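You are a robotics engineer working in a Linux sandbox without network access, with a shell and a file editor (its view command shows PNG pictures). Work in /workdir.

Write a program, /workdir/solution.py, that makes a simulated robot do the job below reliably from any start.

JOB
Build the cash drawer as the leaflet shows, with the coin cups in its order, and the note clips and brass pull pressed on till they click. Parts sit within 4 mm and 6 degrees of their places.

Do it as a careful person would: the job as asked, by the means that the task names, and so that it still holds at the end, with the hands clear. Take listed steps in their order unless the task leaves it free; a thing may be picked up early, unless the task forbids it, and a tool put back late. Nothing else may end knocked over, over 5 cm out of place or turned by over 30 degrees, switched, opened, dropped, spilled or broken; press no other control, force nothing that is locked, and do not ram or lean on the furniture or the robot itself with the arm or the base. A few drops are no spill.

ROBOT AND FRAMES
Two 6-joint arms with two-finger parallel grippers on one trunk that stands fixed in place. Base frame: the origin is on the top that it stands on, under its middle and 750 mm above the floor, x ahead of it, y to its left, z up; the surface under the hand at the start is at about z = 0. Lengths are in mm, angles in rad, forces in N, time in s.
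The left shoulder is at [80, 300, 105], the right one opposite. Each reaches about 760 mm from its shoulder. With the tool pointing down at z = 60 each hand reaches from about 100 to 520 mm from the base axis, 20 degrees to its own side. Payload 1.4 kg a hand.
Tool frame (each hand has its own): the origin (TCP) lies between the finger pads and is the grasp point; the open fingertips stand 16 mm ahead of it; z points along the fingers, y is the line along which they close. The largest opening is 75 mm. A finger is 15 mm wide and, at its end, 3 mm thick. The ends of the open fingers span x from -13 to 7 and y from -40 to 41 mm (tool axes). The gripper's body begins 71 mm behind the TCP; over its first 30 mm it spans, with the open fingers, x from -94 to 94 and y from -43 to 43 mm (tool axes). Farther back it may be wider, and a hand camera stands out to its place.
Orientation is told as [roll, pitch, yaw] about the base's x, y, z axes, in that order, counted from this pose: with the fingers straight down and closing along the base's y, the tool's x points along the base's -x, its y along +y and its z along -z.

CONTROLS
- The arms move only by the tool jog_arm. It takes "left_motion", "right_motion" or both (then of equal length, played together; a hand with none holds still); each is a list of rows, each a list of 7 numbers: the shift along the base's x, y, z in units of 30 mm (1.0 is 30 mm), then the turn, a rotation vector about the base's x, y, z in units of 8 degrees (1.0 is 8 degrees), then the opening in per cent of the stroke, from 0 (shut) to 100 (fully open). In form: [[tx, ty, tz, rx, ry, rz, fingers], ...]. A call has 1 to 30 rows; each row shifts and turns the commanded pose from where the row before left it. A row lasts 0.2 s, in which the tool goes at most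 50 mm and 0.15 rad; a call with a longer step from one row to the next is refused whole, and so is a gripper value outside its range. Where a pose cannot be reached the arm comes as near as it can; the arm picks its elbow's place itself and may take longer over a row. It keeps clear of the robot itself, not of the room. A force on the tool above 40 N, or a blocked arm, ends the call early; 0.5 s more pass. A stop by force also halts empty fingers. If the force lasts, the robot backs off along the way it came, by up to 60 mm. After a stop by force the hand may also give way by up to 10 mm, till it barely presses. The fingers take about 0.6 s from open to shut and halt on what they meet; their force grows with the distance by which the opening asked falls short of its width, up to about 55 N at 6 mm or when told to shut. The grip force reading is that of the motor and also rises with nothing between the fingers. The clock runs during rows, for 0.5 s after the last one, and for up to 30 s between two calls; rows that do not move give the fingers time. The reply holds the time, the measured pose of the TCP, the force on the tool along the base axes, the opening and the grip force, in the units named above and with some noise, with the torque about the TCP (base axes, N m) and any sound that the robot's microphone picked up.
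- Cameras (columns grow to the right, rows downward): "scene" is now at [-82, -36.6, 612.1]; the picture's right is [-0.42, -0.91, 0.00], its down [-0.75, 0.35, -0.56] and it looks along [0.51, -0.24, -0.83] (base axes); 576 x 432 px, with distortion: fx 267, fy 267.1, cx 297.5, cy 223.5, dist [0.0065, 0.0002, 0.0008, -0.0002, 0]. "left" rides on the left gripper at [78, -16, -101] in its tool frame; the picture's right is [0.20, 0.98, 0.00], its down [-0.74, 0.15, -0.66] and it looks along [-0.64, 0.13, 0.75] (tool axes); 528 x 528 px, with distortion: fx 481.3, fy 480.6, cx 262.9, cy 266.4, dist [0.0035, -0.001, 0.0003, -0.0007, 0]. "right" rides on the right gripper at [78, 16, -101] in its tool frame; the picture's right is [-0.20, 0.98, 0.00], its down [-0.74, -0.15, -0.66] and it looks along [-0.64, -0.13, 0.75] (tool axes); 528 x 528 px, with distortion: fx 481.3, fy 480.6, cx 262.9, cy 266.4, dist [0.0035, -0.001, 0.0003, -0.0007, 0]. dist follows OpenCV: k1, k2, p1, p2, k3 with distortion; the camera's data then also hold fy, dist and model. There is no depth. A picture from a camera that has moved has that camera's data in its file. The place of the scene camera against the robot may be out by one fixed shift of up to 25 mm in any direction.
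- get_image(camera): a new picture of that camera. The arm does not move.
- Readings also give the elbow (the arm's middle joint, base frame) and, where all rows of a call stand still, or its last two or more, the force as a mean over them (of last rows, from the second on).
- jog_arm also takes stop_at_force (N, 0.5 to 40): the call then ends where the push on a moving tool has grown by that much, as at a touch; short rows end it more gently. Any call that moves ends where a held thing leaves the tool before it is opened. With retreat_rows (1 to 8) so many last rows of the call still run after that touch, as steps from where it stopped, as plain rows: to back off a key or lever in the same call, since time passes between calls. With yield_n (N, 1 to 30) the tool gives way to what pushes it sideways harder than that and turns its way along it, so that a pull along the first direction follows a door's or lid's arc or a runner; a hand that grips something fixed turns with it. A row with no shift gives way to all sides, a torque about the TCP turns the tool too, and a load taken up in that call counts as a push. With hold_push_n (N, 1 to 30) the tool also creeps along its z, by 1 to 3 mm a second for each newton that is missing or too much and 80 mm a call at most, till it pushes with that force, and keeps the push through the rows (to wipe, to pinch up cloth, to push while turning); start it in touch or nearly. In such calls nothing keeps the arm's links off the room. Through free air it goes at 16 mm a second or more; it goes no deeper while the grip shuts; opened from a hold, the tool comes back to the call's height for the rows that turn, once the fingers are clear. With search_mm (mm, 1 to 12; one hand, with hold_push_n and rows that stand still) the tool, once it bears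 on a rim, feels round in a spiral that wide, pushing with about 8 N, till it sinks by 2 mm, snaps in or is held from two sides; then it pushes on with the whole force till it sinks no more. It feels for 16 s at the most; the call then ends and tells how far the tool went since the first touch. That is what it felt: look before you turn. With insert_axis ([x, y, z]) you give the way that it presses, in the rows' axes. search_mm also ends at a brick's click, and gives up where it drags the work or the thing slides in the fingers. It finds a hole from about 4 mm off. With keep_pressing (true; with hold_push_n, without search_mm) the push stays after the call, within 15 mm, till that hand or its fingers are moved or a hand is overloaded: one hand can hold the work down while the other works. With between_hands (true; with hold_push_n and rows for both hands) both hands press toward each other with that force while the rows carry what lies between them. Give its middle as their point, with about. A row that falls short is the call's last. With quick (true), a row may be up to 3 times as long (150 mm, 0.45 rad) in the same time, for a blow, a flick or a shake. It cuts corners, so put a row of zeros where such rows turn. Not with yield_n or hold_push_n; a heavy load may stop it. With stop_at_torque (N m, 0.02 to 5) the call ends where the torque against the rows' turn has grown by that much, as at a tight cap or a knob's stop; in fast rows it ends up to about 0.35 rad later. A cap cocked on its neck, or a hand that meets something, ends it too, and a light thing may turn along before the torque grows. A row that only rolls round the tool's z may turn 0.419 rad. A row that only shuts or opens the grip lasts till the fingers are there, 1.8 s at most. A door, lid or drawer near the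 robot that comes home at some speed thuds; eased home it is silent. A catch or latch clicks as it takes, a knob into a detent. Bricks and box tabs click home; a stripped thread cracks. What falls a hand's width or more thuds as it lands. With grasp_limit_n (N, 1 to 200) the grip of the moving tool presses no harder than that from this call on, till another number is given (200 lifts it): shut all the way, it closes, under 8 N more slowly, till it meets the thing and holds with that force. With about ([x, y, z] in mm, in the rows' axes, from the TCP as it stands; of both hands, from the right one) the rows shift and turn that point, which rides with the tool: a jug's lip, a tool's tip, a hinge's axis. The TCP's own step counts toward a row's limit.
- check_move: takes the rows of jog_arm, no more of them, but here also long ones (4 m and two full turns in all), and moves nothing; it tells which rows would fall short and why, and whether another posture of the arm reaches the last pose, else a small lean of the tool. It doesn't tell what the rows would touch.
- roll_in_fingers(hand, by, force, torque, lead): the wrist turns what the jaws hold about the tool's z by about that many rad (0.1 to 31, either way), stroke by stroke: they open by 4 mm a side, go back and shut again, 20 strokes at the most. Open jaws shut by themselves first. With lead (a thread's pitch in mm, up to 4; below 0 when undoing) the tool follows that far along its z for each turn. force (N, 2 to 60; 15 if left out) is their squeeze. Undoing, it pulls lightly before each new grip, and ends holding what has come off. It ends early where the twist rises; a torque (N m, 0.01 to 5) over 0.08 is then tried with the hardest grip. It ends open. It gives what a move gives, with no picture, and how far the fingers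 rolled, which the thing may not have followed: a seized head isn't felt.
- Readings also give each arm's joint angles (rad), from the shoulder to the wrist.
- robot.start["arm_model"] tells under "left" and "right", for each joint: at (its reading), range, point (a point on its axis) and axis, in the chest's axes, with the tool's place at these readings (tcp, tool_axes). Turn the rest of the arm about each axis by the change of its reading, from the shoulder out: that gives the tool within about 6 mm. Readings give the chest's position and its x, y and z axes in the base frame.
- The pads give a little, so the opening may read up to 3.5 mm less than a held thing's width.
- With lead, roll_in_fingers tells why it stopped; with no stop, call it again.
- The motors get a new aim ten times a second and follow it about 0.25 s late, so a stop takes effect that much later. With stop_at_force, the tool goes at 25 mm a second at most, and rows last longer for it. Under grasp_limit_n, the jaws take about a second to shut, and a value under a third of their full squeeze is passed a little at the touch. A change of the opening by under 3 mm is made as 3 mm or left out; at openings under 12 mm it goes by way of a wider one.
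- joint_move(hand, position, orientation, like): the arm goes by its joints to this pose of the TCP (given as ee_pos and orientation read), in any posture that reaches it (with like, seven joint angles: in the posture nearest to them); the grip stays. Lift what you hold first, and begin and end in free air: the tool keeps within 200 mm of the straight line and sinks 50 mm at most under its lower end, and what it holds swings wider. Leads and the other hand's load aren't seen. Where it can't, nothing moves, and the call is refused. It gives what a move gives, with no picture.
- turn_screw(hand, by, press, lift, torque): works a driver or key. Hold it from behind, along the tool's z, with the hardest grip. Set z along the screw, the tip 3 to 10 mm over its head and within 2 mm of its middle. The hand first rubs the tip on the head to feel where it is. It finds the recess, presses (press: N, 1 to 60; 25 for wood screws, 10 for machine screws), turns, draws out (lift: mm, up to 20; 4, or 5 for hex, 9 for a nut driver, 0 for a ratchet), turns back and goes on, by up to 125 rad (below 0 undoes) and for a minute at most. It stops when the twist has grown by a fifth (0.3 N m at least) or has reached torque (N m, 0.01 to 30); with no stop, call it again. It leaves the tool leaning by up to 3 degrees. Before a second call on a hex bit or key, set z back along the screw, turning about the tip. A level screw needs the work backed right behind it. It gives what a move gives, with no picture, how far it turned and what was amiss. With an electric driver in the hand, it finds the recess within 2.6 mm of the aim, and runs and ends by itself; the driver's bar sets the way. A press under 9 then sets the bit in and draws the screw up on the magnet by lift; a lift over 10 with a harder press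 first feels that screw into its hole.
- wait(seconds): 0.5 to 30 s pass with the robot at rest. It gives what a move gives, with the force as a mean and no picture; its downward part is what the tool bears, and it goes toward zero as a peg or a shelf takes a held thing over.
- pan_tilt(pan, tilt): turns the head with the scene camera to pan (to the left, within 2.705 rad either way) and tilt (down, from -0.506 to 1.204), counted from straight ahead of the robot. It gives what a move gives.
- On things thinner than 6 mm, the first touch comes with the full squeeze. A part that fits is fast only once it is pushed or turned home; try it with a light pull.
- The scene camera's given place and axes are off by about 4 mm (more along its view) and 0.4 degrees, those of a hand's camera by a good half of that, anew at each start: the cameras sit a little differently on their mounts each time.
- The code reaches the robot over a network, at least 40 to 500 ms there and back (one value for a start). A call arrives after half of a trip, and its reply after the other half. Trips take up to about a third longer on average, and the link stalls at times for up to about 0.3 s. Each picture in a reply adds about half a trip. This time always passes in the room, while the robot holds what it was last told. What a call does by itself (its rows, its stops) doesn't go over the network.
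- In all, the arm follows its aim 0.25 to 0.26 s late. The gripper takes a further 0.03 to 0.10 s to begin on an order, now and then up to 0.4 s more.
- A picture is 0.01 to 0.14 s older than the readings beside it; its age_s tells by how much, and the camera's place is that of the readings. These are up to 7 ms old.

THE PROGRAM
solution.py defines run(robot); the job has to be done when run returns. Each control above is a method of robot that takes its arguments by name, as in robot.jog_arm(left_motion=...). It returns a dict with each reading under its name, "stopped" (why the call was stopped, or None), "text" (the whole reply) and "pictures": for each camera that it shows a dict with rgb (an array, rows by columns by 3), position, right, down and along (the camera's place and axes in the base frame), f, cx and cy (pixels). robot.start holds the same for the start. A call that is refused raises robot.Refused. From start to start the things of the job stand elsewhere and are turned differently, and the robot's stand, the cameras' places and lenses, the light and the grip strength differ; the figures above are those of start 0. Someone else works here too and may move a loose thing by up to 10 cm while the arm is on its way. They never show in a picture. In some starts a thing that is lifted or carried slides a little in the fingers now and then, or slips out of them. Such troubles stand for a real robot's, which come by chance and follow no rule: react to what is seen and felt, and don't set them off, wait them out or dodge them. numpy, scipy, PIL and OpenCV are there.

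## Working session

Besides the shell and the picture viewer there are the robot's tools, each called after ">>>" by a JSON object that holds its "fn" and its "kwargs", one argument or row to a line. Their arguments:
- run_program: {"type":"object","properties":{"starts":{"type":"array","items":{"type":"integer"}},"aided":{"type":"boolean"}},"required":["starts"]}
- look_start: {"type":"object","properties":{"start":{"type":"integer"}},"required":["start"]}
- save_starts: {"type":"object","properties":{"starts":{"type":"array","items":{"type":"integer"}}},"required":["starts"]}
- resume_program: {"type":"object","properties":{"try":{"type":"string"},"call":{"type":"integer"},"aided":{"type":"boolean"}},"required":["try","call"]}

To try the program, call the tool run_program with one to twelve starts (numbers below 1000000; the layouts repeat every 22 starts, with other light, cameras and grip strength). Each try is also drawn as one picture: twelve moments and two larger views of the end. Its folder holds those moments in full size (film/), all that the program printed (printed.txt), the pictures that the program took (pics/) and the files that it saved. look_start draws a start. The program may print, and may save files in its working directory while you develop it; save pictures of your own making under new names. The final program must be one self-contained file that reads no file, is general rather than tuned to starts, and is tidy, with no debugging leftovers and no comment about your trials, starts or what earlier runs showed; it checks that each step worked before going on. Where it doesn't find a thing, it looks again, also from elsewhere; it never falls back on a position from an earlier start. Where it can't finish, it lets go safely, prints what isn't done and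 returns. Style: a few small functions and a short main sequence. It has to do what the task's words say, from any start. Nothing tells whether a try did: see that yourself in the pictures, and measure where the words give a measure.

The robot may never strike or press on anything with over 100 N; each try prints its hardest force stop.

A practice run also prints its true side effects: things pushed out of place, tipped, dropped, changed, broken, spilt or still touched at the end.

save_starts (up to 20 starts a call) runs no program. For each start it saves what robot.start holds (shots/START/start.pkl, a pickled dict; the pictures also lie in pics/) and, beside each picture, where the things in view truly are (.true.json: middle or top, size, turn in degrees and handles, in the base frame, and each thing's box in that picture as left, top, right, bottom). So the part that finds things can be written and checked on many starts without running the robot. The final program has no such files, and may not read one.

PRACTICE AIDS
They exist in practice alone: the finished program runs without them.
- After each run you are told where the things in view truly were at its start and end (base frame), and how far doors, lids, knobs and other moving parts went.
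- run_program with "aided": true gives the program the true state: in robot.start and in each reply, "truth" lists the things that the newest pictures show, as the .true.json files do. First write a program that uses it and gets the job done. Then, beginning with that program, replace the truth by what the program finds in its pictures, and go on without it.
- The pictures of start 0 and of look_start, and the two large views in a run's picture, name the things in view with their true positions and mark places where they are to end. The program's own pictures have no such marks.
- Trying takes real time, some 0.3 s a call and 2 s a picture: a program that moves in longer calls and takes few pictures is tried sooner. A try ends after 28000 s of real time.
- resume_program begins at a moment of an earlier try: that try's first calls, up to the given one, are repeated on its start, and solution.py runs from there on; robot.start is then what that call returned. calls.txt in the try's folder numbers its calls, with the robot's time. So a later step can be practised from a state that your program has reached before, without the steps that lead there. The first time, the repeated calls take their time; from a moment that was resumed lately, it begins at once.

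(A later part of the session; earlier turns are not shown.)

```bash
cd /workdir && cat src/b_parts.py && cat src/g_planning.py
```

```text
# ---------------------------------------------------------------- the things of the job
# In each thing's own frame x points to the drawer's back, y to its left and z up.

def case_shape():
    def tail(z, x, neck, wide):
        return [[-103.5, 141 + s * neck, z] for s in (1, -1)] + [[x, 141 + s * wide, z] for s in (1, -1)]
    return Shape([box(-103.5, 111.5, -140, 140, 0, 8)] + mirrored(
        box(-103.5, 111.5, 140, 147, 0, 60), box(-103.5, -45.8, 135, 140, 8, 60),
        box(-39.2, 86.65, 135, 140, 8, 60), box(99.35, 111.5, 135, 140, 8, 60),
        tail(0, -111.5, 4, 6) + tail(56, -111.5, 4, 6), tail(56, -111.5, 4, 6) + tail(60, -108.4, 2.4, 4.4)))


def rack_shape():
    teeth = (-112, -94), (-86, -56), (-48, -18), (-10, 21), (35, 70), (90, 112.5)
    return Shape([box(-112, 112.5, -94, 94, 0, 6)] + mirrored(*(box(*tooth, 71, 85, 6, 16.8) for tooth in teeth)))


def back_shape():
    holes = [box(-3.15, 3.15, y - 3.15, y + 3.15, 26, 26)[[0, 2, 6, 4]] for y in (-92, 0, 92)]
    return Shape([box(-2.1, 6, -139, 139, -26, 26), box(-6, -2.1, -42.7, 42.7, -26, 26)]
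                 + mirrored(box(-6, -2.1, 49.3, 139, -26, 26)), holes)


def slab(axis, half, *outline):
    """A prism from an outline in the upright plane along x (axis 0) or y (axis 1)."""
    return [[(u, v, z), (v, u, z)][axis] for u, z in outline for v in (half, -half)]


def rail_shape():
    middle = slab(1, 3, (-42.5, -0.5), (42.5, -0.5), (42.5, 14), (41, 17), (-41, 17), (-42.5, 14))
    return Shape([box(-3, 3, -139, 139, -17, -0.5), middle]
                 + mirrored(slab(1, 3, (49.5, -0.5), (139, -0.5), (139, 17), (51, 17), (49.5, 14))))


def divider_shape():
    return Shape([slab(0, 3, (-96.5, -5.7), (-39.55, -5.7), (-39.55, -20), (-41.05, -23), (-96.5, -23)),
                  slab(0, 3, (96.5, -5.7), (-32.45, -5.7), (-32.45, -20), (-30.95, -23), (96.5, -23)),
                  box(-96.5, 96.5, -3, 3, -5.7, 11), slab(0, 3, (-28, 11), (96.5, 11), (96.5, 23), (-12, 23))])


def front_shape():
    sockets = [box(9, 9, y - 4.5, y + 4.5, -35, 19)[[0, 1, 3, 2]] for y in (-141, 141)]
    keyhole = rod([-9, 0, 0], [-10, 0, 0], 9, 12)[:12]
    return Shape([box(-9, 9, -158, 158, -35, 30)] + mirrored(box(-9, 9, 25.7, 158, 30, 35)), sockets + [keyhole])


def cup_shape():
    def ring(a, b, cut, z):
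        half = np.array([[a, b - cut, z], [a - cut, b, z], [cut - a, b, z], [-a, b - cut, z]])
        return np.r_[half, half * [-1, -1, 1]]
    rings = [ring(28, 21, 3, 30), ring(26, 19, 2, 30), ring(26.7, 19, 3, 0), ring(24.7, 17, 2, 0)]
    walls = [np.vstack([r[[i - 1, i]] for r in rings]) for i in range(8)]
    return Shape(walls + [np.r_[rings[3], ring(24.7, 17, 2, 2)], box(25, 28, -14.2, 14.2, 30, 54)])


def clip_shape():
    head = np.r_[box(-6.5, 6.5, -12, 12, 1.5, 17.1), box(-5.6, 5.6, -12.9, 12.9, 1.5, 17.1), box(-5.6, 5.6, -12, 12, 0.6, 18)]
    peg = np.r_[box(-2.9, 2.9, -2.9, 2.9, -7.3, 0.6), box(-1.5, 1.5, -1.5, 1.5, -10.4, -10.4)[::2]]
    wire = [-6.5, 9.1, 8.2], [-21.1, 9.1, 7.3], [-81.7, 9.1, -46.1]
    return Shape([head, peg, rod([-81.7, -12.8, -46.1], [-81.7, 12.8, -46.1], 3.9, 12)]
                 + mirrored(rod(*wire[:2], 0.8, 4), rod(*wire[1:], 0.8, 4)))


def pull_shape():
    return Shape([box(-11.6, 11.6, -25, 25, 0, 2.2), box(9.2, 11.6, -25, 25, -16.3, 0),
                  box(-11.6, -9.2, -25, 25, -14.1, 0), box(-24, -9.2, -25, 25, -16.3, -14.1)])


def leaflet_shape():
    cells = [box(0, 0, y, y + 102, z, z + 89) for y in (-204, -102, 0, 102) for z in (96, 185)]
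    cells += [box(0, 0, y, y + 204, 7, 96) for y in (-204, 0)]
    return Shape([apply(LEAFLET_FACE, box(0, 2, -213.5, 213.5, 0, 304))], [apply(LEAFLET_FACE, c[[0, 1, 3, 2]]) for c in cells])


@lru_cache(maxsize=None)
def finger_shape(opening, grow=0.0):
    def section(z, x0, x1, inner, outer):
        return [[x, opening / 2 + y, z] for x in (x0 - grow, x1 + grow) for y in (inner - grow / 4, outer + grow)]
    cuts = [section(15.5 + grow, -5, 5.6, 0, 2.6), section(-14.5, -26, 6, 0, 7.2),
            section(-36, -50, 6.2, 1.2, 16), section(-51, -95, 6.3, 2, 21.5), section(-70, -95, 6.3, 2, 24)]
    slider = box(-95, 10, -opening / 2 - 25, opening / 2 + 25, -80, -65)
    return Shape(mirrored(*(a + b for a, b in zip(cuts, cuts[1:]))) + [slider])


def grasps(place, width, tilts, shifts=(0,), back=0, cost=0.0, uses=('pick', 'take', 'fit'), squeeze=200):
    """Grasps that close along the y of `place` and come down its z, tilted about y, shifted along x and drawn back.

    uses: whether they serve to pick the part up, to take it from the other hand and to fit it; squeeze: the most force, in N.
    """
    return [SimpleNamespace(pose=place @ pose(shift, pitch=tilt) @ pose(z=back, yaw=flip) @ TOOL_DOWN, width=width,
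                            cost=cost + abs(shift) / 30, uses=uses, squeeze=squeeze)
            for tilt in tilts for shift in shifts for flip in (0, 180)]


def side_grasps(places, width, depth, shifts=(0,), cost=0.0, squeeze=200):
    """Grasps for a part that has fallen over, with the fingertips going `depth` past each place."""
    backs = {tilt: 15.5 + (5.6 * abs(np.sin(np.radians(tilt))) - depth) / np.cos(np.radians(tilt)) for tilt in range(-30, 31, 15)}
    return [grasp for place in places for tilt, back in backs.items()
            for grasp in grasps(place, width, [tilt], shifts, back, cost, ['pick'], squeeze)]


def flat_grasps(place, width, depth, shifts):
    """Grasps on both edges of a fallen board: deep ones where it lies hollow, else shallow or askew."""
    sides = both_sides(place)
    askew = [side @ pose(z=-width / 120 * abs(roll), roll=roll) for side in sides for roll in (17, -17)]
    return (side_grasps(sides, width, depth + 7, shifts) + side_grasps(sides, width, depth, shifts, 3)
            + side_grasps(askew, width, depth, shifts, 12))


def passing_grasps(place, width, shifts):
    """Grasps on a board's faces that leave its middle free for the other hand."""
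    return grasps(place, width, range(-40, 41, 20), shifts, cost=2, uses=('pick', 'take'))


def face_grasps(place, width, shifts):
    """Grasps on a board's faces near its middle, and shallow ones for when something stands close by."""
    return grasps(place, width, LEANS, shifts) + grasps(place @ pose(z=13), width, (-16, 0, 16), cost=12)


def both_sides(place):
    return [place @ side for side in ON_SIDES]


class Kind:
    """A sort of thing.

    rests: the ways it can lie on the table, the upright one first; propped: ways it may lie on something.
    entry: the height over its place at which it first meets the drawer; slack: the x at which it has most room there, and farther in.
    lumps: the solids that bear its colour, if not all; stride: how far apart to feel for its way in.
    """

    def __init__(self, shape, weight=0.0, holds=(), rests=(), entry=0, propped=(), lumps=(), slack=(0, 0), stride=2.1, clicks=False):
        self.shape, self.weight, self.grasps = shape, weight, holds
        for number, grasp in enumerate(holds):
            grasp.number = number
        self.entry, self.slack, self.stride, self.clicks = entry, slack, stride, clicks
        self.rests, self.propped = [pose(z=-apply(rest, shape.corners)[:, 2].min()) @ rest for rest in rests], list(propped)
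        self.lumps = [shape.solids[k] for k in lumps] or [shape.corners]
        self.topples = np.ptp(shape.corners, axis=0).min() < 8
        self.painted = Shape([shape.solids[k] for k in lumps] or shape.solids)


TOOL_DOWN = pose(pitch=180)
LEAFLET_FACE = pose(pitch=32.3)
LEANS = range(-24, 25, 8)
UPRIGHT, ON_SIDES, ON_ENDS = [pose()], [pose(roll=90), pose(roll=-90)], [pose(pitch=90), pose(pitch=-90)]
JIG = Kind(Shape([box(112.8, 127.8, -69.5, 69.5, 0, 11.5), box(-119.5, -104.5, -69.5, 69.5, 0, 5.4)]
                 + mirrored(box(-68.3, 68.3, 148.1, 163.1, 0, 11.5))))
CASE = Kind(case_shape())
RACK = Kind(rack_shape())
HOLDER = Kind(Shape([box(-7, 7, -70, 70, 0, 51), box(-58, -42, -134.5, -79.5, 0, 30)]))
LEAFLET = Kind(leaflet_shape())
BACK = Kind(back_shape(), 1.1,
            face_grasps(pose(z=12, yaw=90), 12, (-20, 0, 20)) + passing_grasps(pose(z=12, yaw=90), 12, (-62, 62))
            + flat_grasps(pose(yaw=90), 52, 4, (-70, -25, 25, 70)), UPRIGHT + ON_ENDS, 52)
RAIL = Kind(rail_shape(), 0.35,
            face_grasps(pose(z=6, yaw=90), 6, (-20, 0, 20)) + passing_grasps(pose(z=6, yaw=90), 6, (-68, 68))
            + flat_grasps(pose(yaw=90), 34, 2.3, (-75, -25, 25, 75)), UPRIGHT + ON_ENDS, 52)
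DIVIDER = Kind(divider_shape(), 0.3,
               face_grasps(pose(-16, z=10), 6, (0, 8)) + passing_grasps(pose(z=12), 6, (35, 65)) + passing_grasps(pose(z=2), 6, [-65])
               + flat_grasps(pose(), 46, 2.3, (0, 30, 60)) + flat_grasps(pose(z=-6), 34, 2.3, [-60]),
               UPRIGHT + ON_SIDES, 52, slack=(0.5, 2.5))
FRONT = Kind(front_shape(), 2.7,
             face_grasps(pose(z=16, yaw=90), 18, (-15, 0, 15)) + passing_grasps(pose(z=16, yaw=90), 18, (-45, 45))
             + flat_grasps(pose(z=-2.5, yaw=90), 65, 6, (-15, 15)), UPRIGHT + ON_ENDS, 54, slack=(-1.3, -0.6), stride=0.9)
CUP = Kind(cup_shape(), 0.15,
           grasps(pose(26.5, z=52, yaw=90), 3, LEANS) + grasps(pose(26.5, z=52, yaw=90), 3, (-48, -36, 36, 48), cost=2, uses=['pick'])
           + grasps(pose(z=26), 43, range(-45, 46, 15), cost=4, uses=['pick'], squeeze=20)
           + side_grasps(both_sides(pose(z=12, pitch=90)), 55, 0, squeeze=20)
           + side_grasps([pose(z=12, pitch=pitch) for pitch in (90, 180, -90)], 40, 2, squeeze=20),
           UPRIGHT + ON_SIDES + ON_ENDS + [pose(pitch=204)], 68, slack=(0.3, -0.6))
CLIP = Kind(clip_shape(), 0.15,
            grasps(pose(z=19), 25.6, range(-40, 33, 8)) + side_grasps(both_sides(pose(-81.7, 0, -46.1, pitch=-41)), 7.8, 7)
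            + side_grasps([pose(-81.7, 0, -46.1, pitch=-25.7)], 25.6, 2),
            [pose(pitch=25.7)] + ON_SIDES + [pose(pitch=219)], 10.4, [pose(z=50)], lumps=(0, 2), slack=(1.2, 1.2), clicks=True)
PULL = Kind(pull_shape(), 0.4,
            grasps(pose(z=5, yaw=90), 23.2, range(-40, 41, 8), (-12, 0, 12)) + grasps(pose(-5, z=4), 50, LEANS, cost=2)
            + side_grasps([pose(-8, z=-5, pitch=180), pose(z=-3, pitch=-90)], 50, 6) + side_grasps(both_sides(pose(z=-3, pitch=90)), 23.2, -16),
            UPRIGHT + ON_ENDS[:1] + [pose(pitch=180), pose(pitch=-53)] + ON_SIDES, 21.3, [pose(z=32)], clicks=True)

HAND = Shape([box(-95, 12, -44, 44, -101, -71), rod([-44, 0, -101], [-44, 0, -190], 40), box(68, 104, -34, 34, -128, -92),
              box(-10, 68, -24, 24, -145, -105)])
DRAWER = Shape([box(-140, 128, -165, 165, 0, 76)])
STAND = Shape([rod([0, 0, 0], [0, 0, 25], 55), rod([0, 0, 0], [-135, 0, 560], 30)] + mirrored(box(22, 98, 196, 404, 0, 45)))
BENCHES = Shape([box(158, 600, 62, 1200, 70, 101), box(240, 600, 62, 1200, 0, 190),
                 box(100, 155, 420, 1200, 0, 44), box(62, 155, 390, 1200, 0, 18)])


# ---------------------------------------------------------------- planning

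PLAY_ROOM = 12
RELAY_COST, PASSING_COST = 5, 6
SKEWS = [pose(z=10) @ pose(roll=roll, yaw=yaw) @ pose(z=-10) for roll in (0, 9, -9) for yaw in (0, 12, -12)]


def tool_costs(world, part, T, options, lift=28, margin=0.02):
    """What each of some grasps costs each arm with the part at a pose; infinite if out of reach or blocked."""
    tools, widths = T @ np.array([grasp.pose for grasp in options]), np.array([grasp.width for grasp in options])
    slant, costs = np.degrees(np.arccos(np.clip(-tools[:, 2, 2], -1, 1))), np.full((2, len(options)), np.inf)
    for row, arm in zip(costs, world.arms):
        k = np.nonzero((slant < 62) & (norm(tools[:, :3, 3] - arm.points[1]) < 700))[0]
        if not len(k):
            continue
        q, miss = arm.solve(tools[k], margin=margin)
        others, misses = arm.solve(np.array([pose(z=lift) @ tools[k], tools[k] @ pose(z=-28)]), q, margin=margin)
        miss, gaps = np.maximum(miss, misses.max(0)), np.full(len(k), 6.0)
        for width, angles in itertools.product(set(widths[k]), (q, *others)):
            left = np.nonzero((miss < 8) & (widths[k] == width) & (gaps > 0.5))[0]
            if len(left):
                gaps[left] = np.minimum(gaps[left], world.room(arm, angles[left], width + PLAY_ROOM, [part, arm.other]))
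        stretch = np.maximum(0, 1.15 - others[0, :, 2]) / 0.22
        cramp = np.maximum(0, 1 - np.abs(np.array([q, *others])[..., None] - arm.limits).min((0, 2, 3)) / 0.12)
        row[k] = np.where((gaps > 0.5) & (miss < 8), miss + (6 - gaps) * 0.8 + stretch ** 2 + 1.5 * cramp ** 2, np.inf)
    return costs + (slant / 25) ** 2 / 2 + [grasp.cost / 2 for grasp in options]


def spot_costs(world, part, place, options):
    """As tool_costs for a spot on the table, which should not be close to the robot's own body."""
    feet = np.array([[0, 0]] + [arm.points[0, :2] for arm in world.arms])
    return tool_costs(world, part, place, options) + max(0, 200 - norm(feet - place[:2, 3]).min()) / 25


def picking_costs(world, part):
    """The costs of taking the part from where it lies, and for each grasp the skew with which to come at it."""
    options = part.kind.grasps
    costs = [tool_costs(world, part, part.pose, options)]
    if costs[0].min() > 3 and part not in world.boards:
        costs += [2.5 + tool_costs(world, part, part.pose, [skewed(grasp, skew) for grasp in options]) for skew in SKEWS[1:]]
    costs = np.array(costs)
    for arm, failed in part.failed:
        costs[:, world.arms.index(arm)] += [4 / (1 + np.abs(grasp.pose - failed.pose)[:3, :3].sum()) for grasp in options]
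    return costs.min(0), costs.argmin(0)


def skewed(grasp, skew):
    return SimpleNamespace(**{**vars(grasp), 'pose': grasp.pose @ skew})


def fitting_costs(world, part, goal):
    costs = tool_costs(world, part, world.case.pose @ goal, part.kind.grasps, part.kind.entry + 12, 0.03)
    return np.where(['fit' in grasp.uses for grasp in part.kind.grasps], costs, np.inf)


@lru_cache(maxsize=None)
def passing_costs(kind):
    """What it costs to pass a part from each grasp to each other one; infinite where the hands would touch."""
    costs = np.full((len(kind.grasps),) * 2, np.inf)
    givers = [grasp for grasp in kind.grasps if 'fit' not in grasp.uses]
    for taker in (grasp for grasp in kind.grasps if 'take' in grasp.uses):
        hand = np.r_[finger_shape(round(taker.width + PLAY_ROOM)).skin(7), HAND.skin(24)]
        for width, group in itertools.groupby(givers, lambda grasp: grasp.width):
            numbers, poses = zip(*((grasp.number, grasp.pose) for grasp in group))
            points = apply(inv(np.array(poses)) @ taker.pose, hand)
            gaps = np.minimum(finger_shape(round(min(75, width + PLAY_ROOM))).gap(points), HAND.gap(points)).min(1)
            costs[numbers, taker.number] = np.where(gaps > 6, PASSING_COST + (30 - gaps) / 6, np.inf)
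    return costs


@lru_cache(maxsize=None)
def change_costs(kind):
    """What it costs to get from each grasp of each arm to each other: by keeping it, or by passing the part over, or over and back."""
    passing = passing_costs(kind)
    keeping = np.where(np.eye(len(passing)), 0, np.inf)
    for grasp in kind.grasps:
        if 'take' in grasp.uses:
            keeping = np.minimum(keeping, passing[:, [grasp.number]] + passing[grasp.number])
    return np.block([[keeping, passing], [passing, keeping]])


@lru_cache(maxsize=None)
def holding_out(arm):
    """Many postures in which an arm holds its hand out between the two arms, not upward."""
    random, found = np.random.default_rng(0), []
    for _ in range(20):
        q = random.uniform(*(arm.limits + [0.15, -0.15]).T, (20000, 6))
        T = arm.forward(q, raw=True)
        found.append(q[(np.abs(T[:, :3, 3] - [280, 0, 240]) < [130, 170, 90]).all(1) & (T[:, 2, 2] < 0)])
    return np.vstack(found)


def meeting(world, giver, given, grasp, count=None):
    """Joint angles at which an arm holds out a part so that the other gets it in a grasp; None if there are none."""
    taker, q = giver.other, holding_out(giver)[:count]
    T = giver.forward(q) @ inv(given) @ grasp.pose
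    q, T = q[T[:, 2, 2] < 0], T[T[:, 2, 2] < 0]
    if not len(q):
        return None
    taken, miss = taker.solve(np.array([T, T @ pose(z=-60)]), margin=0.12)
    ends = [np.linspace(*arm.links(angles).swapaxes(0, 1)[[1, 3]], 6, axis=1) for arm, angles in ((giver, q), (taker, taken[0]))]
    good = (miss.max(0) < 2) & (norm(ends[0][:, None] - ends[1][:, :, None]).min((1, 2)) > 150)
    costs = np.where(good, norm((np.array([q, taken[0]]) - giver.usual) * [0.5, 1, 1, 0.7, 1.5, 0.3]).sum(0), np.inf)
    for k in np.argsort(costs)[:min(20, good.sum())]:
        if min(world.room(giver, q[[k]], but=[taker]).min(), world.room(taker, taken[:, k], but=[giver]).min()) > 25:
            return q[k]


def free_places(world, part, count):
    """Poses on the table that is seen to be bare, the roomier ones first."""
    view, cell = world.overview, 5
    grid = np.stack(np.mgrid[0:520:cell, -700:700:cell, 5:6], -1)[:, :, 0].astype(float)
    shares = colour_shares(world, view)
    bare = view.lookup((shares['table'] + shares['wood'] + shares['pale']) * view.open, view.project(grid)) > 0.5
    for node, shape in world.things(part) + [(world.case, DRAWER)]:
        bare &= shape.gap(apply(inv(node.pose), grid)) > 3
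    room = cv2.distanceTransform(np.pad(bare & on_table(world, grid), 1).astype(np.uint8), cv2.DIST_L2, 3) * cell
    spots = grid[bare][world.random.integers(bare.sum(), size=3000)] * [1, 1, 0]
    rests = np.array(part.kind.rests)[world.random.integers(-2, len(part.kind.rests), size=len(spots)).clip(0)]
    places = from_twist(np.c_[spots, np.zeros((len(spots), 2)), world.random.uniform(-np.pi, np.pi, len(spots))]) @ rests
    rows, columns, _ = np.moveaxis(((apply(places, part.shape.skin(18)) - grid[0, 0]) / cell + 1.5).astype(int), -1, 0)
    gaps = room[rows.clip(0, len(room) - 1), columns.clip(0, room.shape[1] - 1)].min(1)
    order = np.argsort(world.random.uniform(0, 25, len(gaps)) - np.minimum(gaps, 45))
    return places[order[gaps[order] > 14]][:count]


def relays(world, part, start, end, aside):
    """The part's place (None) and, where needed or if it is to be put `aside`, spots on the table that lead there.

    With each come the costs of getting home from it in each grasp of each arm.
    """
    change, least = change_costs(part.kind), start.min() + end.min()
    held = (start[:, None] + change).min(0)
    places, costs, taken, onward = [None], [end], [np.full(end.size, np.inf)], np.array([np.inf if aside else 0])
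    spots = free_places(world, part, 240) if (held + end + onward).min() > least + RELAY_COST else []
    for first in range(0, len(spots), 20):
        for place in spots[first:first + 20]:
            places.append(place)
            costs.append(spot_costs(world, part, place, part.kind.grasps).ravel())
            taken.append((costs[-1][:, None] + change).min(0))
        legs = np.array([(row + costs).min(1) for row in taken]) + RELAY_COST * (1 + 2 * part.kind.topples)
        rest = np.r_[0, legs[1:, 0]]
        for _ in range(3):
            rest = np.minimum(rest, (legs + rest).min(1))
        onward = np.r_[onward[0], rest[1:]]
        if ((held + costs).min(1) + onward).min() < least + RELAY_COST + 3 + first / 12:
            break
    return places, costs + onward[:, None]


def handovers(world, arm, first, last, kind, wanted):
    """For each passing on the way from one grasp to another, what each grasp of the taker is worth; None if the hands cannot meet.

    `wanted` holds the costs of ending in each grasp with this arm and with the other.
    """
    passing = passing_costs(kind)
    if last >= len(passing):
        steps, costs = [first, last - len(passing)], [wanted[1]]
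    elif last != first:
        steps, costs = [first, (passing[first] + passing[:, last]).argmin(), last], [(passing + wanted[0]).min(1), wanted[0]]
        costs[0][steps[1]] = 0
    else:
        return []
    pairs = zip((arm, arm.other), steps, steps[1:])
    return costs if all(meeting(world, giver, kind.grasps[k].pose, kind.grasps[n], 400) is not None for giver, k, n in pairs) else None


def next_leg(world, part, aside=False):
    """The first leg of the cheapest way home: arm, grasp, handovers and the place to go to."""
    start, skews = picking_costs(world, part)
    end = fitting_costs(world, part, part.goal)
    if start.min() + end.min() == np.inf:
        raise Trouble('no grasp gets at it' if start.min() == np.inf else 'its place is out of reach')
    places, costs = relays(world, part, start.ravel(), end.ravel(), aside)
    ways, count = start.reshape(-1, 1) + change_costs(part.kind), len(part.kind.grasps)
    while True:
        totals = (ways.min(0) + costs).min(1)
        if totals.min() == np.inf:
            raise Trouble('no grasp takes it to its place')
        wanted = costs[totals.argmin()]
        first, last = np.unravel_index((ways + wanted).argmin(), ways.shape)
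        side, k = divmod(first, count)
        passes = handovers(world, world.arms[side], k, (last - side * count) % (2 * count), part.kind, np.roll(wanted.reshape(2, -1), side, 0))
        if passes is not None:
            return SimpleNamespace(arm=world.arms[side], grasp=part.kind.grasps[k], skew=SKEWS[skews[side, k]],
                                   passes=passes, place=places[totals.argmin()])
        ways[first, last] = np.inf


def share_out_holes(world):
    """Gives each free hole to the clip that suits it, and puts the clips in order: the middle hole has least room."""
    clips = [clip for clip in world.clips if not clip.fitted]
    holes, costs = [clip.goal for clip in clips], []
    for clip in clips:
        held = (picking_costs(world, clip)[0].reshape(-1, 1) + change_costs(CLIP)).min(0)
        for hole in holes:
            end, there = fitting_costs(world, clip, hole).ravel(), apart(clip, clip.pose, world.case.pose @ hole) < 8
            costs.append(-99 if there else min((held + end).min(), held.min() + end.min() + RELAY_COST + 3, 99))
    for clip, k in zip(clips, linear_sum_assignment(np.reshape(costs, (len(clips), -1)))[1]):
        clip.goal = holes[k]
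    world.clips.sort(key=lambda clip: abs(clip.goal[1, 3] - 1))


def loose_parts(world, *but):
    return [part for part in world.parts if part.known and part.parent in (None, world.rack) and not part.fitted and part not in but]


def in_the_way(world, part):
    """Loose parts that stand where the part is to go, or that it would hem in there."""
    found, goal = [], world.case.pose @ part.goal
    for other in loose_parts(world, part):
        gap = part.shape.gap(apply(inv(goal) @ other.pose, other.shape.skin(9)), 60.0).min()
        if gap < 8:
            found.append(other)
        elif gap < 60 and part in world.boards:
            now = picking_costs(world, other)[0].min()
            world.planned = [(SimpleNamespace(pose=goal), part.shape)]
            found += [other] * int(picking_costs(world, other)[0].min() > now + 3)
            world.planned = []
    return found


def cost_without(world, part, others):
    """What it would cost to pick the part up if some other parts were not there."""
    for other in others:
        other.known = False
    cost = picking_costs(world, part)[0].min()
    for other in others:
        other.known = True
    return min(cost, 99)


def can_make_way(world, part):
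    with suppress(Trouble):
        return cost_without(world, part, []) < 9 and next_leg(world, part, aside=True)


def hemming_in(world, part):
    """If the part is hard to get at, the loose parts around it whose going would help, the most helpful first."""
    gaps = {other: part.shape.gap(apply(inv(part.pose) @ other.pose, other.shape.skin(9)), 80.0).min() for other in loose_parts(world, part)}
    now = cost_without(world, part, [])
    near = [other for other in sorted(gaps, key=gaps.get) if now > 9 and gaps[other] < 80 and can_make_way(world, other)]
    if cost_without(world, part, near) > now - 8:
        return []
    return sorted(near, key=lambda other: cost_without(world, part, [other]))
```

```bash
cd /workdir && cat src/e_world.py src/c_arm.py
```

```text
# ---------------------------------------------------------------- the workplace

CUP_COLOURS = 'red', 'green', 'blue', 'yellow', 'black', 'white'
CUP_ROW = 113.5, 70.5, 21.5, -21.5, -70.5, -113.5
PARKED = np.array([-1.75, 0.0, 1.55, 1.1, 1.57])


def self_gap(gap):
    """What a gap between a hand and the robot's body is worth: the robot may refuse the last 17 mm."""
    return np.maximum(gap - 17, gap / 4)


class Body(Node):
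    """A thing on the table. `known`: it has a place; `sure`: that place can guide a camera."""

    def __init__(self, kalman, name, kind, colour, goal):
        super().__init__(kalman)
        self.name, self.kind, self.shape, self.colour, self.goal = name, kind, kind.shape, colour, goal
        self.known = self.sure = self.clicked = self.fitted = False
        self.failed, self.patience = [], 26

    @property
    def middle(self):
        return apply(self.pose, [self.shape.middle])[0]

    def lay(self, T, sigma, parent=None):
        """Puts the body at a pose in the world, with doubts along the world's axes."""
        upright = inv(T) @ pose(*apply(T, [self.shape.middle])[0])
        self.known, self.sure = True, False
        return self.put(inv(parent.pose) @ T if parent else T, spread(sigma, upright), parent)


class World:
    """The robot, the things and what is known of them."""

    def __init__(self, robot):
        self.robot, self.kalman, self.random = robot, Filter(), np.random.default_rng(0)
        self.arms = left, right = [Arm(robot, side, self.kalman) for side in ('left', 'right')]
        left.other, right.other = right, left
        mast = Node(self.kalman).put(np.eye(4), spread([12, 12, 12, 0, 0, 0]))
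        self.head = Node(self.kalman).put(np.eye(4), spread([3, 3, 5, 0.3, 0.3, 0.3]), mast)
        self.bodies, self.planned, self.overview, self.table_colours = [], [], None, {}
        self.jig, self.case, self.leaflet = self.add('jig', JIG), self.add('case', CASE), self.add('leaflet', LEAFLET)
        self.rack, self.holder = self.add('rack', RACK), self.add('clip holder', HOLDER)
        self.boards = [self.add('back board', BACK, goal=pose(93, 0, 34)), self.add('cross rail', RAIL, goal=pose(-42.5, 0, 25)),
                       *(self.add('divider', DIVIDER, goal=pose(-6.5, y, 31)) for y in (46, -46)),
                       self.add('oak front', FRONT, goal=pose(-112.7, 0, 41))]
        self.cups = [self.add(f'{name} cup', CUP, name, pose(-74.5, y, 8)) for name, y in zip(CUP_COLOURS, CUP_ROW)]
        self.clips = [self.add('note clip', CLIP, 'black', pose(93, y, 60)) for y in (0, 92, -92)]
        self.pull = self.add('brass pull', PULL, 'brass', pose(-112.7, 0, 71))
        self.parts = self.boards + self.cups + self.clips + [self.pull]

    def add(self, name, kind, colour='wood', goal=None):
        self.bodies.append(Body(self.kalman, name, kind, colour, goal))
        return self.bodies[-1]

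    def things(self, *but):
        """All that stands in the room besides the arms, as (node, shape) pairs."""
        around = [(self.jig, BENCHES)] * self.jig.known + self.planned
        return [(body, body.shape) for body in self.bodies if body.known and body not in but] + around + [(ORIGIN, STAND)]

    # ---- seeing

    def snap(self, arm=None):
        """A picture from a hand or from the head, with the robot masked out."""
        name = arm.side if arm else 'scene'
        picture = self.robot.get_image(camera=name)['pictures'][name]
        if arm:
            robot = [(arm, finger_shape(round(arm.width), 1.5))] + arm.other.solids()
        else:
            self.head.base = picture_pose(picture)
            robot = self.arms[0].solids() + self.arms[1].solids()
        robot.append((ORIGIN, STAND))
        view = View(picture, arm.camera if arm else self.head, [(body, body.shape) for body in self.bodies] + robot)
        for node, shape in robot:
            view.paint(view.open, shape, node.pose, 0)
        view.open = cv2.erode(view.open, np.ones((7, 7)), borderValue=0)
        for holder in self.arms:
            if holder.load:
                load = view.paint(np.zeros_like(view.open), holder.load.shape, holder.load.pose, 1)
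                view.open[4:-4, 4:-4] |= cv2.dilate(load, np.ones((15, 15)))[4:-4, 4:-4]
        return view

    def orient(self, view, *but):
        """Corrects the camera by the things whose places are sure; true if the picture bore that out."""
        marks = [body for body in self.bodies if body.sure and body not in but and not isinstance(body.parent, Arm)]
        share, weight = overall(fit(view, marks))
        return weight > 20 and share >= 0.4

    # ---- keeping clear

    def room(self, arm, q, opening=None, but=()):
        """The least gap between the room and the arm with its load, for each set of joint angles.

        If the other arm is among the things left out, it is taken to be parked.
        """
        groups = [finger_shape(round(min(75, arm.width if opening is None else opening))).skin(7), HAND.skin(16)]
        if arm.load and arm.load not in but:
            groups.append(apply(arm.load.local, arm.load.shape.skin(9)))
        points = apply(arm.forward(q), np.vstack(groups))
        shoulder, elbow, *_ = joints = arm.links(q).swapaxes(0, 1)
        upper = (elbow - shoulder)[:, None]
        along = np.clip(((points - shoulder[:, None]) * upper).sum(-1) / (upper ** 2).sum(-1), -0.4, 1)
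        gaps = np.minimum(points[..., 2], self_gap(norm(points - shoulder[:, None] - along[..., None] * upper) - 52)).min(1)
        bones = np.concatenate([np.linspace(a, b, 6, axis=1) for a, b in zip(joints[1:], joints[2:])], axis=1)
        for node, shape in self.things(arm.load, *but) + ([(ORIGIN, arm.other.column)] if arm.other in but else arm.other.solids()):
            T, far = inv(node.pose), 47.0 if node is ORIGIN else 30.0
            near = norm(points.mean(1) - apply(node.pose, [shape.middle])) < shape.radius + 330
            gap = shape.gap(apply(T, bones), far + 45).min(1) - 45
            gap[near] = np.minimum(gap[near], shape.gap(apply(T, points[near]), far).min(1))
            gaps = np.minimum(gaps, self_gap(gap) if node is ORIGIN else gap)
        return gaps

    def is_clear(self, arm, way):
        """Whether a way keeps its distance from everything, as far as its ends allow."""
        counts = np.ceil(norm(np.diff(way, axis=0)) / 0.06).astype(int)
        path = np.vstack([way[:1]] + [np.linspace(a, b, n + 1)[1:] for a, b, n in zip(way, way[1:], counts)])
        gone = np.r_[0, np.cumsum(norm(np.diff(path, axis=0)))]
        ends = self.room(arm, path[[0, -1]])
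        due = np.minimum(ends - 2, ends * 0.6 - 1)[:, None] + np.maximum(0, np.array([gone, gone[-1] - gone]) - 0.5) * 25
        due = np.minimum(18, due.min(0))
        return all((self.room(arm, path[k::3]) >= due[k::3]).all() for k in range(min(3, len(path))))

    def ways(self, arm, goal):
        """Ways to joint angles that pass over all loose things, from the straightest to ever wider ones."""
        ends = np.array([arm.q, goal])
        tools = arm.forward(ends)
        lowest = apply(tools, np.r_[[[0, 0, 16]], apply(arm.load.local, arm.load.shape.corners) if arm.load else np.zeros((0, 3))])
        least = tools[:, 2, 3] + np.maximum(0, 76 - lowest[..., 2].min(1)) * (norm(tools[0, :2, 3] - tools[1, :2, 3]) > 25)
        raised = np.tile(tools, (6, 1, 1, 1))
        raised[..., 2, 3] = np.maximum(least, least.max() + np.array([[-1000], [0], [25], [55], [90], [130]]))
        raised = arm.solve(raised, ends, lever=30)[0]
        for up, over in raised if arm.load in self.boards else []:
            arc = np.linspace(up, over, 7)
            line = arm.forward(arc)
            line[:, :3, 3] = np.linspace(line[0, :3, 3], line[-1, :3, 3], len(line))
            yield np.vstack([arm.q, arm.solve(line, arc, lever=30)[0], goal])
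        for up, over in raised:
            yield np.array([arm.q, up, over, goal])
        for k in range(150):
            up, over = raised[self.random.integers(len(raised))]
            via = (up + over) / 2 + self.random.normal(size=6) * [0.5, 0.7, 0.7, 0.7, 0.3, 0.8] * (0.3 + k / 100)
            yield np.array([arm.q, up, np.clip(via, *(arm.limits + [0.05, -0.05]).T), over, goal])

    def travel(self, arm, goal, alone=True):
        """Moves an arm to joint angles without touching anything, after the other arm has made way."""
        if alone and not arm.other.load:
            self.park(arm.other)
        for way in self.ways(arm, goal):
            if self.is_clear(arm, way):
                return arm.follow(way[1:], 36 if arm.load else 44, free=True)
        raise Trouble(f'no free way for the {arm.side} arm')

    def is_parked(self, arm):
        return norm(arm.q[:3] - PARKED[:3]) < 0.2

    def park(self, *arms):
        for arm in arms or self.arms:
            if not self.is_parked(arm):
                q = np.r_[PARKED, np.clip(arm.q[5], -1.5, 1.5)]
                self.travel(arm, q, alone=False)
                arm.anchor(q)

    def look_from_above(self, pan=0.0):
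        """Takes the arms out of the way and a picture with the head."""
        self.park()
        self.robot.pan_tilt(pan=pan, tilt=0.95)
        self.overview = self.snap()
        if self.jig.sure:
            self.orient(self.overview)
        return self.overview

    def viewpoints(self, arm, point, distance, but, room):
        """Joint angles from which a hand's camera sees a point, and what it costs to go there."""
        sight = np.array([78 - 0.48 * distance, 0, 0.88 * distance - 101])
        tools = np.array([pose(*point, yaw=yaw) @ pose(roll=roll, pitch=pitch) @ TOOL_DOWN @ pose(*-sight)
                          for yaw in range(0, 360, 20) for pitch in (-30, -15, 0, 15) for roll in (-20, 0, 20)])
        q, miss = arm.solve(tools)
        q, tools = q[miss < 6], tools[miss < 6]
        if not len(q):
            return q, np.zeros(0)
        lines = np.linspace(apply(tools, [arm.mount[:3, 3]])[:, 0], point, 20, axis=1)[:, :-1]
        seen = np.min([shape.gap(apply(inv(node.pose), lines)).min(1) for node, shape in self.things(*but)], 0)
        good = (self.room(arm, q, 75, but=[arm.other]) > room) & (tools[:, 2, 3] > 92)
        return q[good], (norm((q - arm.q) * [1, 1, 1, 1, 1, 0.5]) + np.maximum(0, 15 - seen) / 6)[good]

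    def look(self, arms, point, distance=210, but=(), avoid=(), room=18):
        """Takes a picture of a point with the hand that comes to it best, away from viewpoints to avoid."""
        options = []
        for arm in arms:
            for factor in 1, 1.25, 1.6:
                q, cost = self.viewpoints(arm, point, distance * factor, but, room)
                eyes = apply(arm.forward(q), [arm.mount[:3, 3]])[:, 0]
                cost += sum(np.maximum(0, 6 - norm(eyes - eye) / 25) for eye in avoid) + 4 * (factor - 1)
                options += [(c, arm, angles) for c, angles in zip(cost + self.is_parked(arm), q)]
        if not options:
            raise Trouble('no hand can see the place')
        _, arm, q = min(options, key=lambda option: option[0])
        self.travel(arm, q)
        if arm.grip < 100:
            arm.open(75)
        return self.snap(arm)


# ---------------------------------------------------------------- the filter

class Filter:
    """Kalman filter over small corrections to all poses and calibrations."""

    SIZE = 192

    def __init__(self):
        self.x, self.cov, self.used = np.zeros(self.SIZE), np.zeros((self.SIZE, self.SIZE)), 0

    def add(self, sigma):
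        slots = slice(self.used, self.used + len(sigma))
        self.used = slots.stop
        self.reset(slots, np.diag(np.square(sigma)))
        return slots

    def reset(self, slots, cov):
        self.x[slots] = self.cov[slots] = self.cov[:, slots] = 0
        self.cov[slots, slots] = cov

    def observe(self, slope, error, sigma):
        """Takes in that a quantity, which depends on the state by `slope`, is `error` more than was thought."""
        link = self.cov @ slope
        gain = link / (slope @ link + sigma ** 2)
        self.x, self.cov = self.x + gain * error, self.cov - np.outer(gain, link)

    def fade(self, slots, keep, sigma):
        """Lets a passing error forget its past."""
        self.x[slots] *= keep
        self.cov[slots] *= keep
        self.cov[:, slots] *= keep
        self.cov[slots, slots] += np.eye(slots.stop - slots.start) * sigma ** 2 * (1 - keep ** 2)


def spread(sigma, about=np.eye(4)):
    """Covariance of a pose from doubts (mm, degrees) along the axes of a frame that rides on it."""
    A = adjoint(about) * np.r_[sigma[:3], np.radians(sigma[3:])]
    return A @ A.T


class Node:
    """An estimated pose, in the world or on a parent."""

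    def __init__(self, kalman):
        self.kalman, self.slots = kalman, kalman.add(np.zeros(6))
        self.base, self.parent = np.eye(4), None

    def put(self, local, cov, parent=None):
        self.base, self.parent = local, parent
        self.kalman.reset(self.slots, cov)
        return self

    def doubt(self, cov):
        self.kalman.cov[self.slots, self.slots] += cov

    @property
    def local(self):
        return self.base @ from_twist(self.kalman.x[self.slots])

    @property
    def pose(self):
        return self.parent.pose @ self.local if self.parent else self.local

    def jacobian(self):
        J = adjoint(inv(self.local)) @ self.parent.jacobian() if self.parent else np.zeros((6, Filter.SIZE))
        J[:, self.slots] += np.eye(6)
        return J


# ---------------------------------------------------------------- the arms

JOINTS = [0, 1, 3, 4, 5, 6]
STIFFNESS = np.array([80, 80, 80, 10, 10, 10]) * 1000.0
PLAY = 0.0025
ORIGIN = SimpleNamespace(pose=np.eye(4))


def picture_pose(picture):
    u, _, v = np.linalg.svd(np.array([picture[key] for key in ('right', 'down', 'along')], float).T)
    T = pose(*picture['position'])
    T[:3, :3] = u @ v
    return T


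class Arm:
    """Kinematics, calibration and motion of one arm. `q` is read, `command` is what was asked."""

    def __init__(self, robot, side, kalman):
        self.robot, self.side, self.kalman = robot, side, kalman
        model, chest = robot.start['arm_model'][side], np.array(robot.start['chest position'])
        self.home, self.limits, axes, points = (np.array(model[key])[JOINTS] for key in ('at', 'range', 'axis', 'point'))
        self.limits += np.outer([0.012] * 5 + [0.035], [1, -1])  # the robot shifts an aim that is at a joint's end
        self.limits[2, 0] = 0.45  # a straighter elbow loses control of the reach
        self.axes, self.points = axes / norm(axes)[:, None], points + chest
        self.column = Shape([rod(self.points[0] * [1, 1, 0], self.points[0] * [1, 1, 0] + [0, 0, 415], 55)])
        self.screws = np.zeros((6, 4, 4))
        for screw, axis, point in zip(self.screws, self.axes, self.points):
            screw[:3] = np.c_[skew(axis), np.cross(point, axis)]
        self.tool = pose(*(model['tcp'] + chest))
        self.tool[:3, :3] = Rotation.from_matrix(np.transpose(model['tool_axes'])).as_matrix()
        self.usual = np.array([0, 0.3, 1.5, 1.25, 1.57, 0])
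        self.shift, self.offset, self.scale, self.play = (kalman.add(np.zeros(n)) for n in (3, 6, 6, 6))
        self.forget()
        self.lags, self.sense = np.array([[0] * 6, [4, 14, 11, 11, 11, 10], [-5, -20, -16, -11, -11, -11]]) / 1000, np.zeros(6, int)
        self.q, self.load, self.grasp, self.other, self.clicked = self.home, None, None, None, False
        self.read(robot.start)
        self.command, self.grip, self.squeeze = self.q, min(100, self.width / 0.75), 200
        self.mount = inv(self.forward(self.q, raw=True)) @ picture_pose(robot.start['pictures'][side])
        self.camera = Node(kalman).put(self.mount, spread([1.5, 1.5, 2, 0.25, 0.25, 0.25]), self)

    def forget(self):
        """Starts the calibration afresh: the joints may be out by degrees, yet the tool by millimetres only."""
        link = np.eye(21)
        link[:3, 3:9] = -self.rates(self.usual, raw=True)[1][:3]
        link *= [7, 7, 6, 0.02, 0.02, 0.03, 0.06, 0.05, 0.05, 0.004, 0.012, 0.008, 0.008, 0.004, 0.004] + [PLAY] * 6
        self.kalman.reset(slice(self.shift.start, self.play.stop), link @ link.T)

    def chain(self, q, raw=False):
        """Tool poses, joint axes and points on them; with the calibration unless raw."""
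        x = self.kalman.x * (not raw)
        turn = q + x[self.offset] + x[self.play] + x[self.scale] * (q - self.usual) - self.home
        T, axes, points = pose(*x[self.shift]), [], []
        for j, screw in enumerate(self.screws):
            angle = turn[..., j, None, None]
            T = T @ (np.eye(4) + np.sin(angle) * screw + (1 - np.cos(angle)) * (screw @ screw))
            axes.append(T[..., :3, :3] @ self.axes[j])
            points.append(T[..., :3, :3] @ self.points[j] + T[..., :3, 3])
        return T @ self.tool, np.stack(axes, -2), np.stack(points, -2)

    def forward(self, q, raw=False):
        return self.chain(q, raw)[0]

    def rates(self, q, raw=False):
        """Tool poses, and the tool's speed and spin for each joint."""
        T, axes, points = self.chain(q, raw)
        return T, np.concatenate([np.cross(axes, T[..., None, :3, 3] - points), axes], -1).swapaxes(-1, -2)

    @property
    def pose(self):
        return self.forward(self.q)

    def jacobian(self):
        T, rates = self.rates(self.q)
        J = np.zeros((6, Filter.SIZE))
        J[:3, self.shift] = np.eye(3)
        J[:, self.offset] = J[:, self.play] = rates
        J[:, self.scale] = rates * (self.q - self.usual)
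        return np.kron(np.eye(2), T[:3, :3].T) @ J

    def first_guess(self, T):
        q = np.broadcast_to(self.usual, T.shape[:-2] + (6,)).copy()
        wrist = T[..., :3, 3] - 165 * T[..., :3, 2] - self.points[0]
        q[..., 0] = np.arctan2(wrist[..., 1], wrist[..., 0]) * self.axes[0, 2]
        R = inv(self.forward(q)) @ T
        twist = np.arctan2(R[..., 1, 0] - R[..., 0, 1], R[..., 0, 0] + R[..., 1, 1])
        q[..., 5] = twist * (self.axes[5] @ self.tool[:3, 2])
        return q

    def solve(self, T, q=None, margin=0.025, lever=200, raw=False):
        """Joint angles nearest to tool poses, and the miss in mm; a radian counts as `lever` mm."""
        q = self.first_guess(T) if q is None else np.broadcast_to(q, T.shape[:-2] + (6,))
        low, high = self.limits[:, 0] + margin, self.limits[:, 1] - margin
        for _ in range(16):
            now, J = self.rates(q, raw)
            turn = np.cross(now[..., :3, :3], T[..., :3, :3], axis=-2).sum(-1) / 2
            error = np.concatenate([T[..., :3, 3] - now[..., :3, 3], turn * lever], -1)[..., None]
            J[..., 3:, :] *= lever
            free = np.ones(q.shape, bool)
            for _ in range(2):
                A = (J * free[..., None, :]).swapaxes(-1, -2)
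                step = np.linalg.solve(A @ A.swapaxes(-1, -2) + np.eye(6) * lever ** 2 / 400, A @ error)[..., 0]
                free &= ~((q >= high) & (step > 0) | (q <= low) & (step < 0))
            q = np.clip(q + step / np.maximum(1, np.abs(step).max(-1, keepdims=True) / 0.45), low, high)
            if np.abs(step).max() < 1e-4:
                break
        miss = self.forward(q, raw) - T
        return q, np.sqrt((miss[..., :3, 3] ** 2).sum(-1) + (miss[..., :3, :3] ** 2).sum((-1, -2)) * lever ** 2 / 2)

    def read(self, reply):
        told = pose(*reply[self.side + '_ee_pos'], *np.degrees(reply[self.side + '_orientation'])) @ TOOL_DOWN
        q = self.solve(told, np.array(reply[self.side + '_joint angles'])[JOINTS], margin=-0.2, raw=True)[0]
        self.kalman.fade(self.play, np.exp(-np.abs(q - self.q).sum() / 1.2), PLAY)
        self.q, self.width = q, reply[self.side + '_grip_width']
        self.force = np.array(reply[self.side + '_wrist_force'])

    def send(self, commands, **options):
        """Plays joint commands as rows, rounded as the robot rounds them, and listens for what clicks home or pops out."""
        for first in range(0, len(commands), 30):
            batch = np.clip(commands[first:first + 30], *self.limits.T)
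            T = self.forward(np.vstack([self.command, batch]), raw=True)
            turns = Rotation.from_matrix(T[1:, :3, :3] @ T[:-1, :3, :3].swapaxes(1, 2)).as_rotvec(degrees=True)
            shifts, turns = np.diff(T[:, :3, 3].round(1), axis=0), np.diff(turns.cumsum(0).round(2), axis=0, prepend=0)
            rows = np.c_[shifts / 30, turns / 8, np.full(len(batch), self.grip)]
            try:
                reply = self.robot.jog_arm(**{self.side + '_motion': rows.tolist()}, **options)
            except self.robot.Refused as refusal:
                raise Trouble(f'a move was refused: {refusal}') from refusal
            self.read(reply)
            self.other.read(reply)
            self.command = self.q + self.lag(self.sense) if 'out of reach' in reply['text'] else batch[-1]
            for sound in re.findall('click|snap|pop', reply['text']):
                self.clicked = sound != 'pop'
            if reply['stopped']:
                self.command = self.q
                raise Stopped(f'the {self.side} arm was stopped: {reply["stopped"]}')
            if self.load and not self.grips():
                raise Trouble('it slipped out of the fingers')

    def anchor(self, q):
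        """Goes by the joints to angles close by, after which the robot's aim is known exactly."""
        T = self.forward(q, raw=True)
        turn = Rotation.from_matrix((T @ inv(TOOL_DOWN))[:3, :3]).as_euler('xyz')
        with suppress(self.robot.Refused):
            self.read(self.robot.joint_move(hand=self.side, position=T[:3, 3].tolist(), orientation=turn.tolist(),
                                            like=np.insert(q, 2, 0).tolist()))
            self.command = q

    def grips(self):
        """Whether the opening is that of the last grasp."""
        return max(1, self.grasp.width - 4) < self.width < self.grasp.width + 2

    def follow(self, way, speed=40, force=np.zeros(3), still=1, free=False):
        """Moves through joint angles, at most `speed` mm a row, leading each joint by its lag.

        A move that is `free` of all touch has to arrive, and teaches the lags.
        """
        way = np.vstack([self.q, way])
        way = way[np.r_[True, norm(np.diff(way, axis=0))[:-1] > 0.002, True]]
        way = np.delete(way, -2, 0) if len(way) > 2 and norm(way[-1] - way[-2]) < 0.002 else way
        T = self.forward(way)
        steps = np.diff(way, axis=0)
        rows = np.maximum(norm(np.diff(T[:, :3, 3], axis=0)) / speed, norm(steps) / min(0.1, speed / 300))
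        clock = np.r_[0, np.cumsum(rows + 1e-9)]
        count = int(clock[-1]) + 2
        share = np.arange(1, count + 1) / count
        ease = min(1.0, 2.5 / count) / (2 * np.pi)
        times = (share - ease * np.sin(2 * np.pi * share)) * clock[-1]
        path = np.array([np.interp(times, clock, angles) for angles in way.T]).T
        commands, force = [], force + [0, 0, self.load.kind.weight if self.load else 0]
        for q, step in zip(path, steps[np.clip(np.searchsorted(clock, times) - 1, 0, len(steps) - 1)]):
            self.sense = np.sign(step).astype(int) * (np.ptp(way, axis=0) > 0.002)
            commands.append(q + self.lag(self.sense) + self.rates(q)[1][:3].T @ force / STIFFNESS)
        self.send(self.evened(commands + commands[-1:] * still))
        if free:
            miss = way[-1] - self.q
            if np.abs(miss).max() > 0.08:
                raise Trouble(f'the {self.side} arm was held back')
            self.lags[self.sense, range(6)] += 0.2 * np.clip(miss, -0.012, 0.012) * (steps[-3:].sum(0) * self.sense > 0.005)

    def push(self, force=0):
        """Bears down with a force from where the tool is; with none, it eases off."""
        self.follow([self.q], force=np.array([0, 0, -force]), still=2)

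    def lag(self, sense):
        """How far each joint trails its command when it turns this way."""
        return self.lags[sense, range(6)]

    def evened(self, commands):
        """Halves steps that are too long for a row."""
        path = np.vstack([self.command, commands])
        while True:
            T = self.forward(path, raw=True)
            shifts, turns = norm(np.diff(T[:, :3, 3], axis=0)), np.linalg.norm(np.diff(T[:, :3, :3], axis=0), axis=(1, 2)) / np.sqrt(2)
            k = np.nonzero((shifts > 48) | (turns > 0.14) | (norm(np.diff(path, axis=0)) > 0.3))[0]
            if not len(k):
                return path[1:]
            path = np.insert(path, k + 1, (path[k] + path[k + 1]) / 2, axis=0)

    def line(self, T, speed=20, **options):
        """Moves the tool straight to a pose, or as near as the joints allow."""
        start = self.pose
        shift, turn = T[:3, 3] - start[:3, 3], to_twist(inv(start) @ T)[3:]
        share = np.linspace(0, 1, int(max(norm(shift) / 12, norm(turn) / 0.1)) + 2)[1:, None]
        poses = start @ from_twist(share * np.r_[0, 0, 0, turn])
        poses[:, :3, 3] += share * shift
        self.follow(self.solve(poses, self.q, margin=0.012, lever=100)[0], speed, **options)

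    def settle(self, T, within=1.5, tries=3):
        """Nudges the joints till the tool reads as at the pose."""
        goal = self.solve(T, self.q, margin=0.012, lever=100)[0]
        for _ in range(tries):
            error = np.clip(goal - self.q, -0.04, 0.04)
            if norm(self.rates(self.q)[1] @ error * [1, 1, 0.6, 100, 100, 100]) < within:
                return
            sense = np.sign(error).astype(int) * (np.abs(error) > 0.002)
            lead = np.where(sense == self.sense, np.clip(self.command - self.q, -0.04, 0.04), self.lag(sense))
            command = np.where(sense, self.q + 0.8 * error + lead, self.command)
            self.sense = np.where(sense, sense, self.sense)
            self.send(self.evened([(self.command + command) / 2, command]))

    def open(self, width, squeeze=200):
        """Sets the opening in mm and the limit of the grip's force, and waits for the fingers."""
        options = {} if squeeze == self.squeeze else {'grasp_limit_n': squeeze}
        self.grip, self.squeeze = float(np.clip(width / 0.75, 0, 100)), squeeze
        self.send([self.command] * 3, **options)

    def links(self, q):
        """Shoulder, elbow, the forearm's end and the wrist. The calibration shifts the hand, but not the shoulder."""
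        return self.chain(q)[2][..., 1:5, :] - np.outer([1, 0.5, 0, 0], self.kalman.x[self.shift])

    def solids(self):
        """The arm as it stands, as (node, shape) pairs."""
        joints = self.links(self.q)
        rods = [rod(a - (b - a) * 30 / norm(b - a), b + (b - a) * 30 / norm(b - a), 45) for a, b in zip(joints, joints[1:])]
        foot = rod(self.points[0] * [1, 1, 0], self.points[0] + [0, 0, 80], 55)
        return [(ORIGIN, Shape(rods + [foot])), (self, HAND), (self, finger_shape(round(self.width), 1.5))]
```

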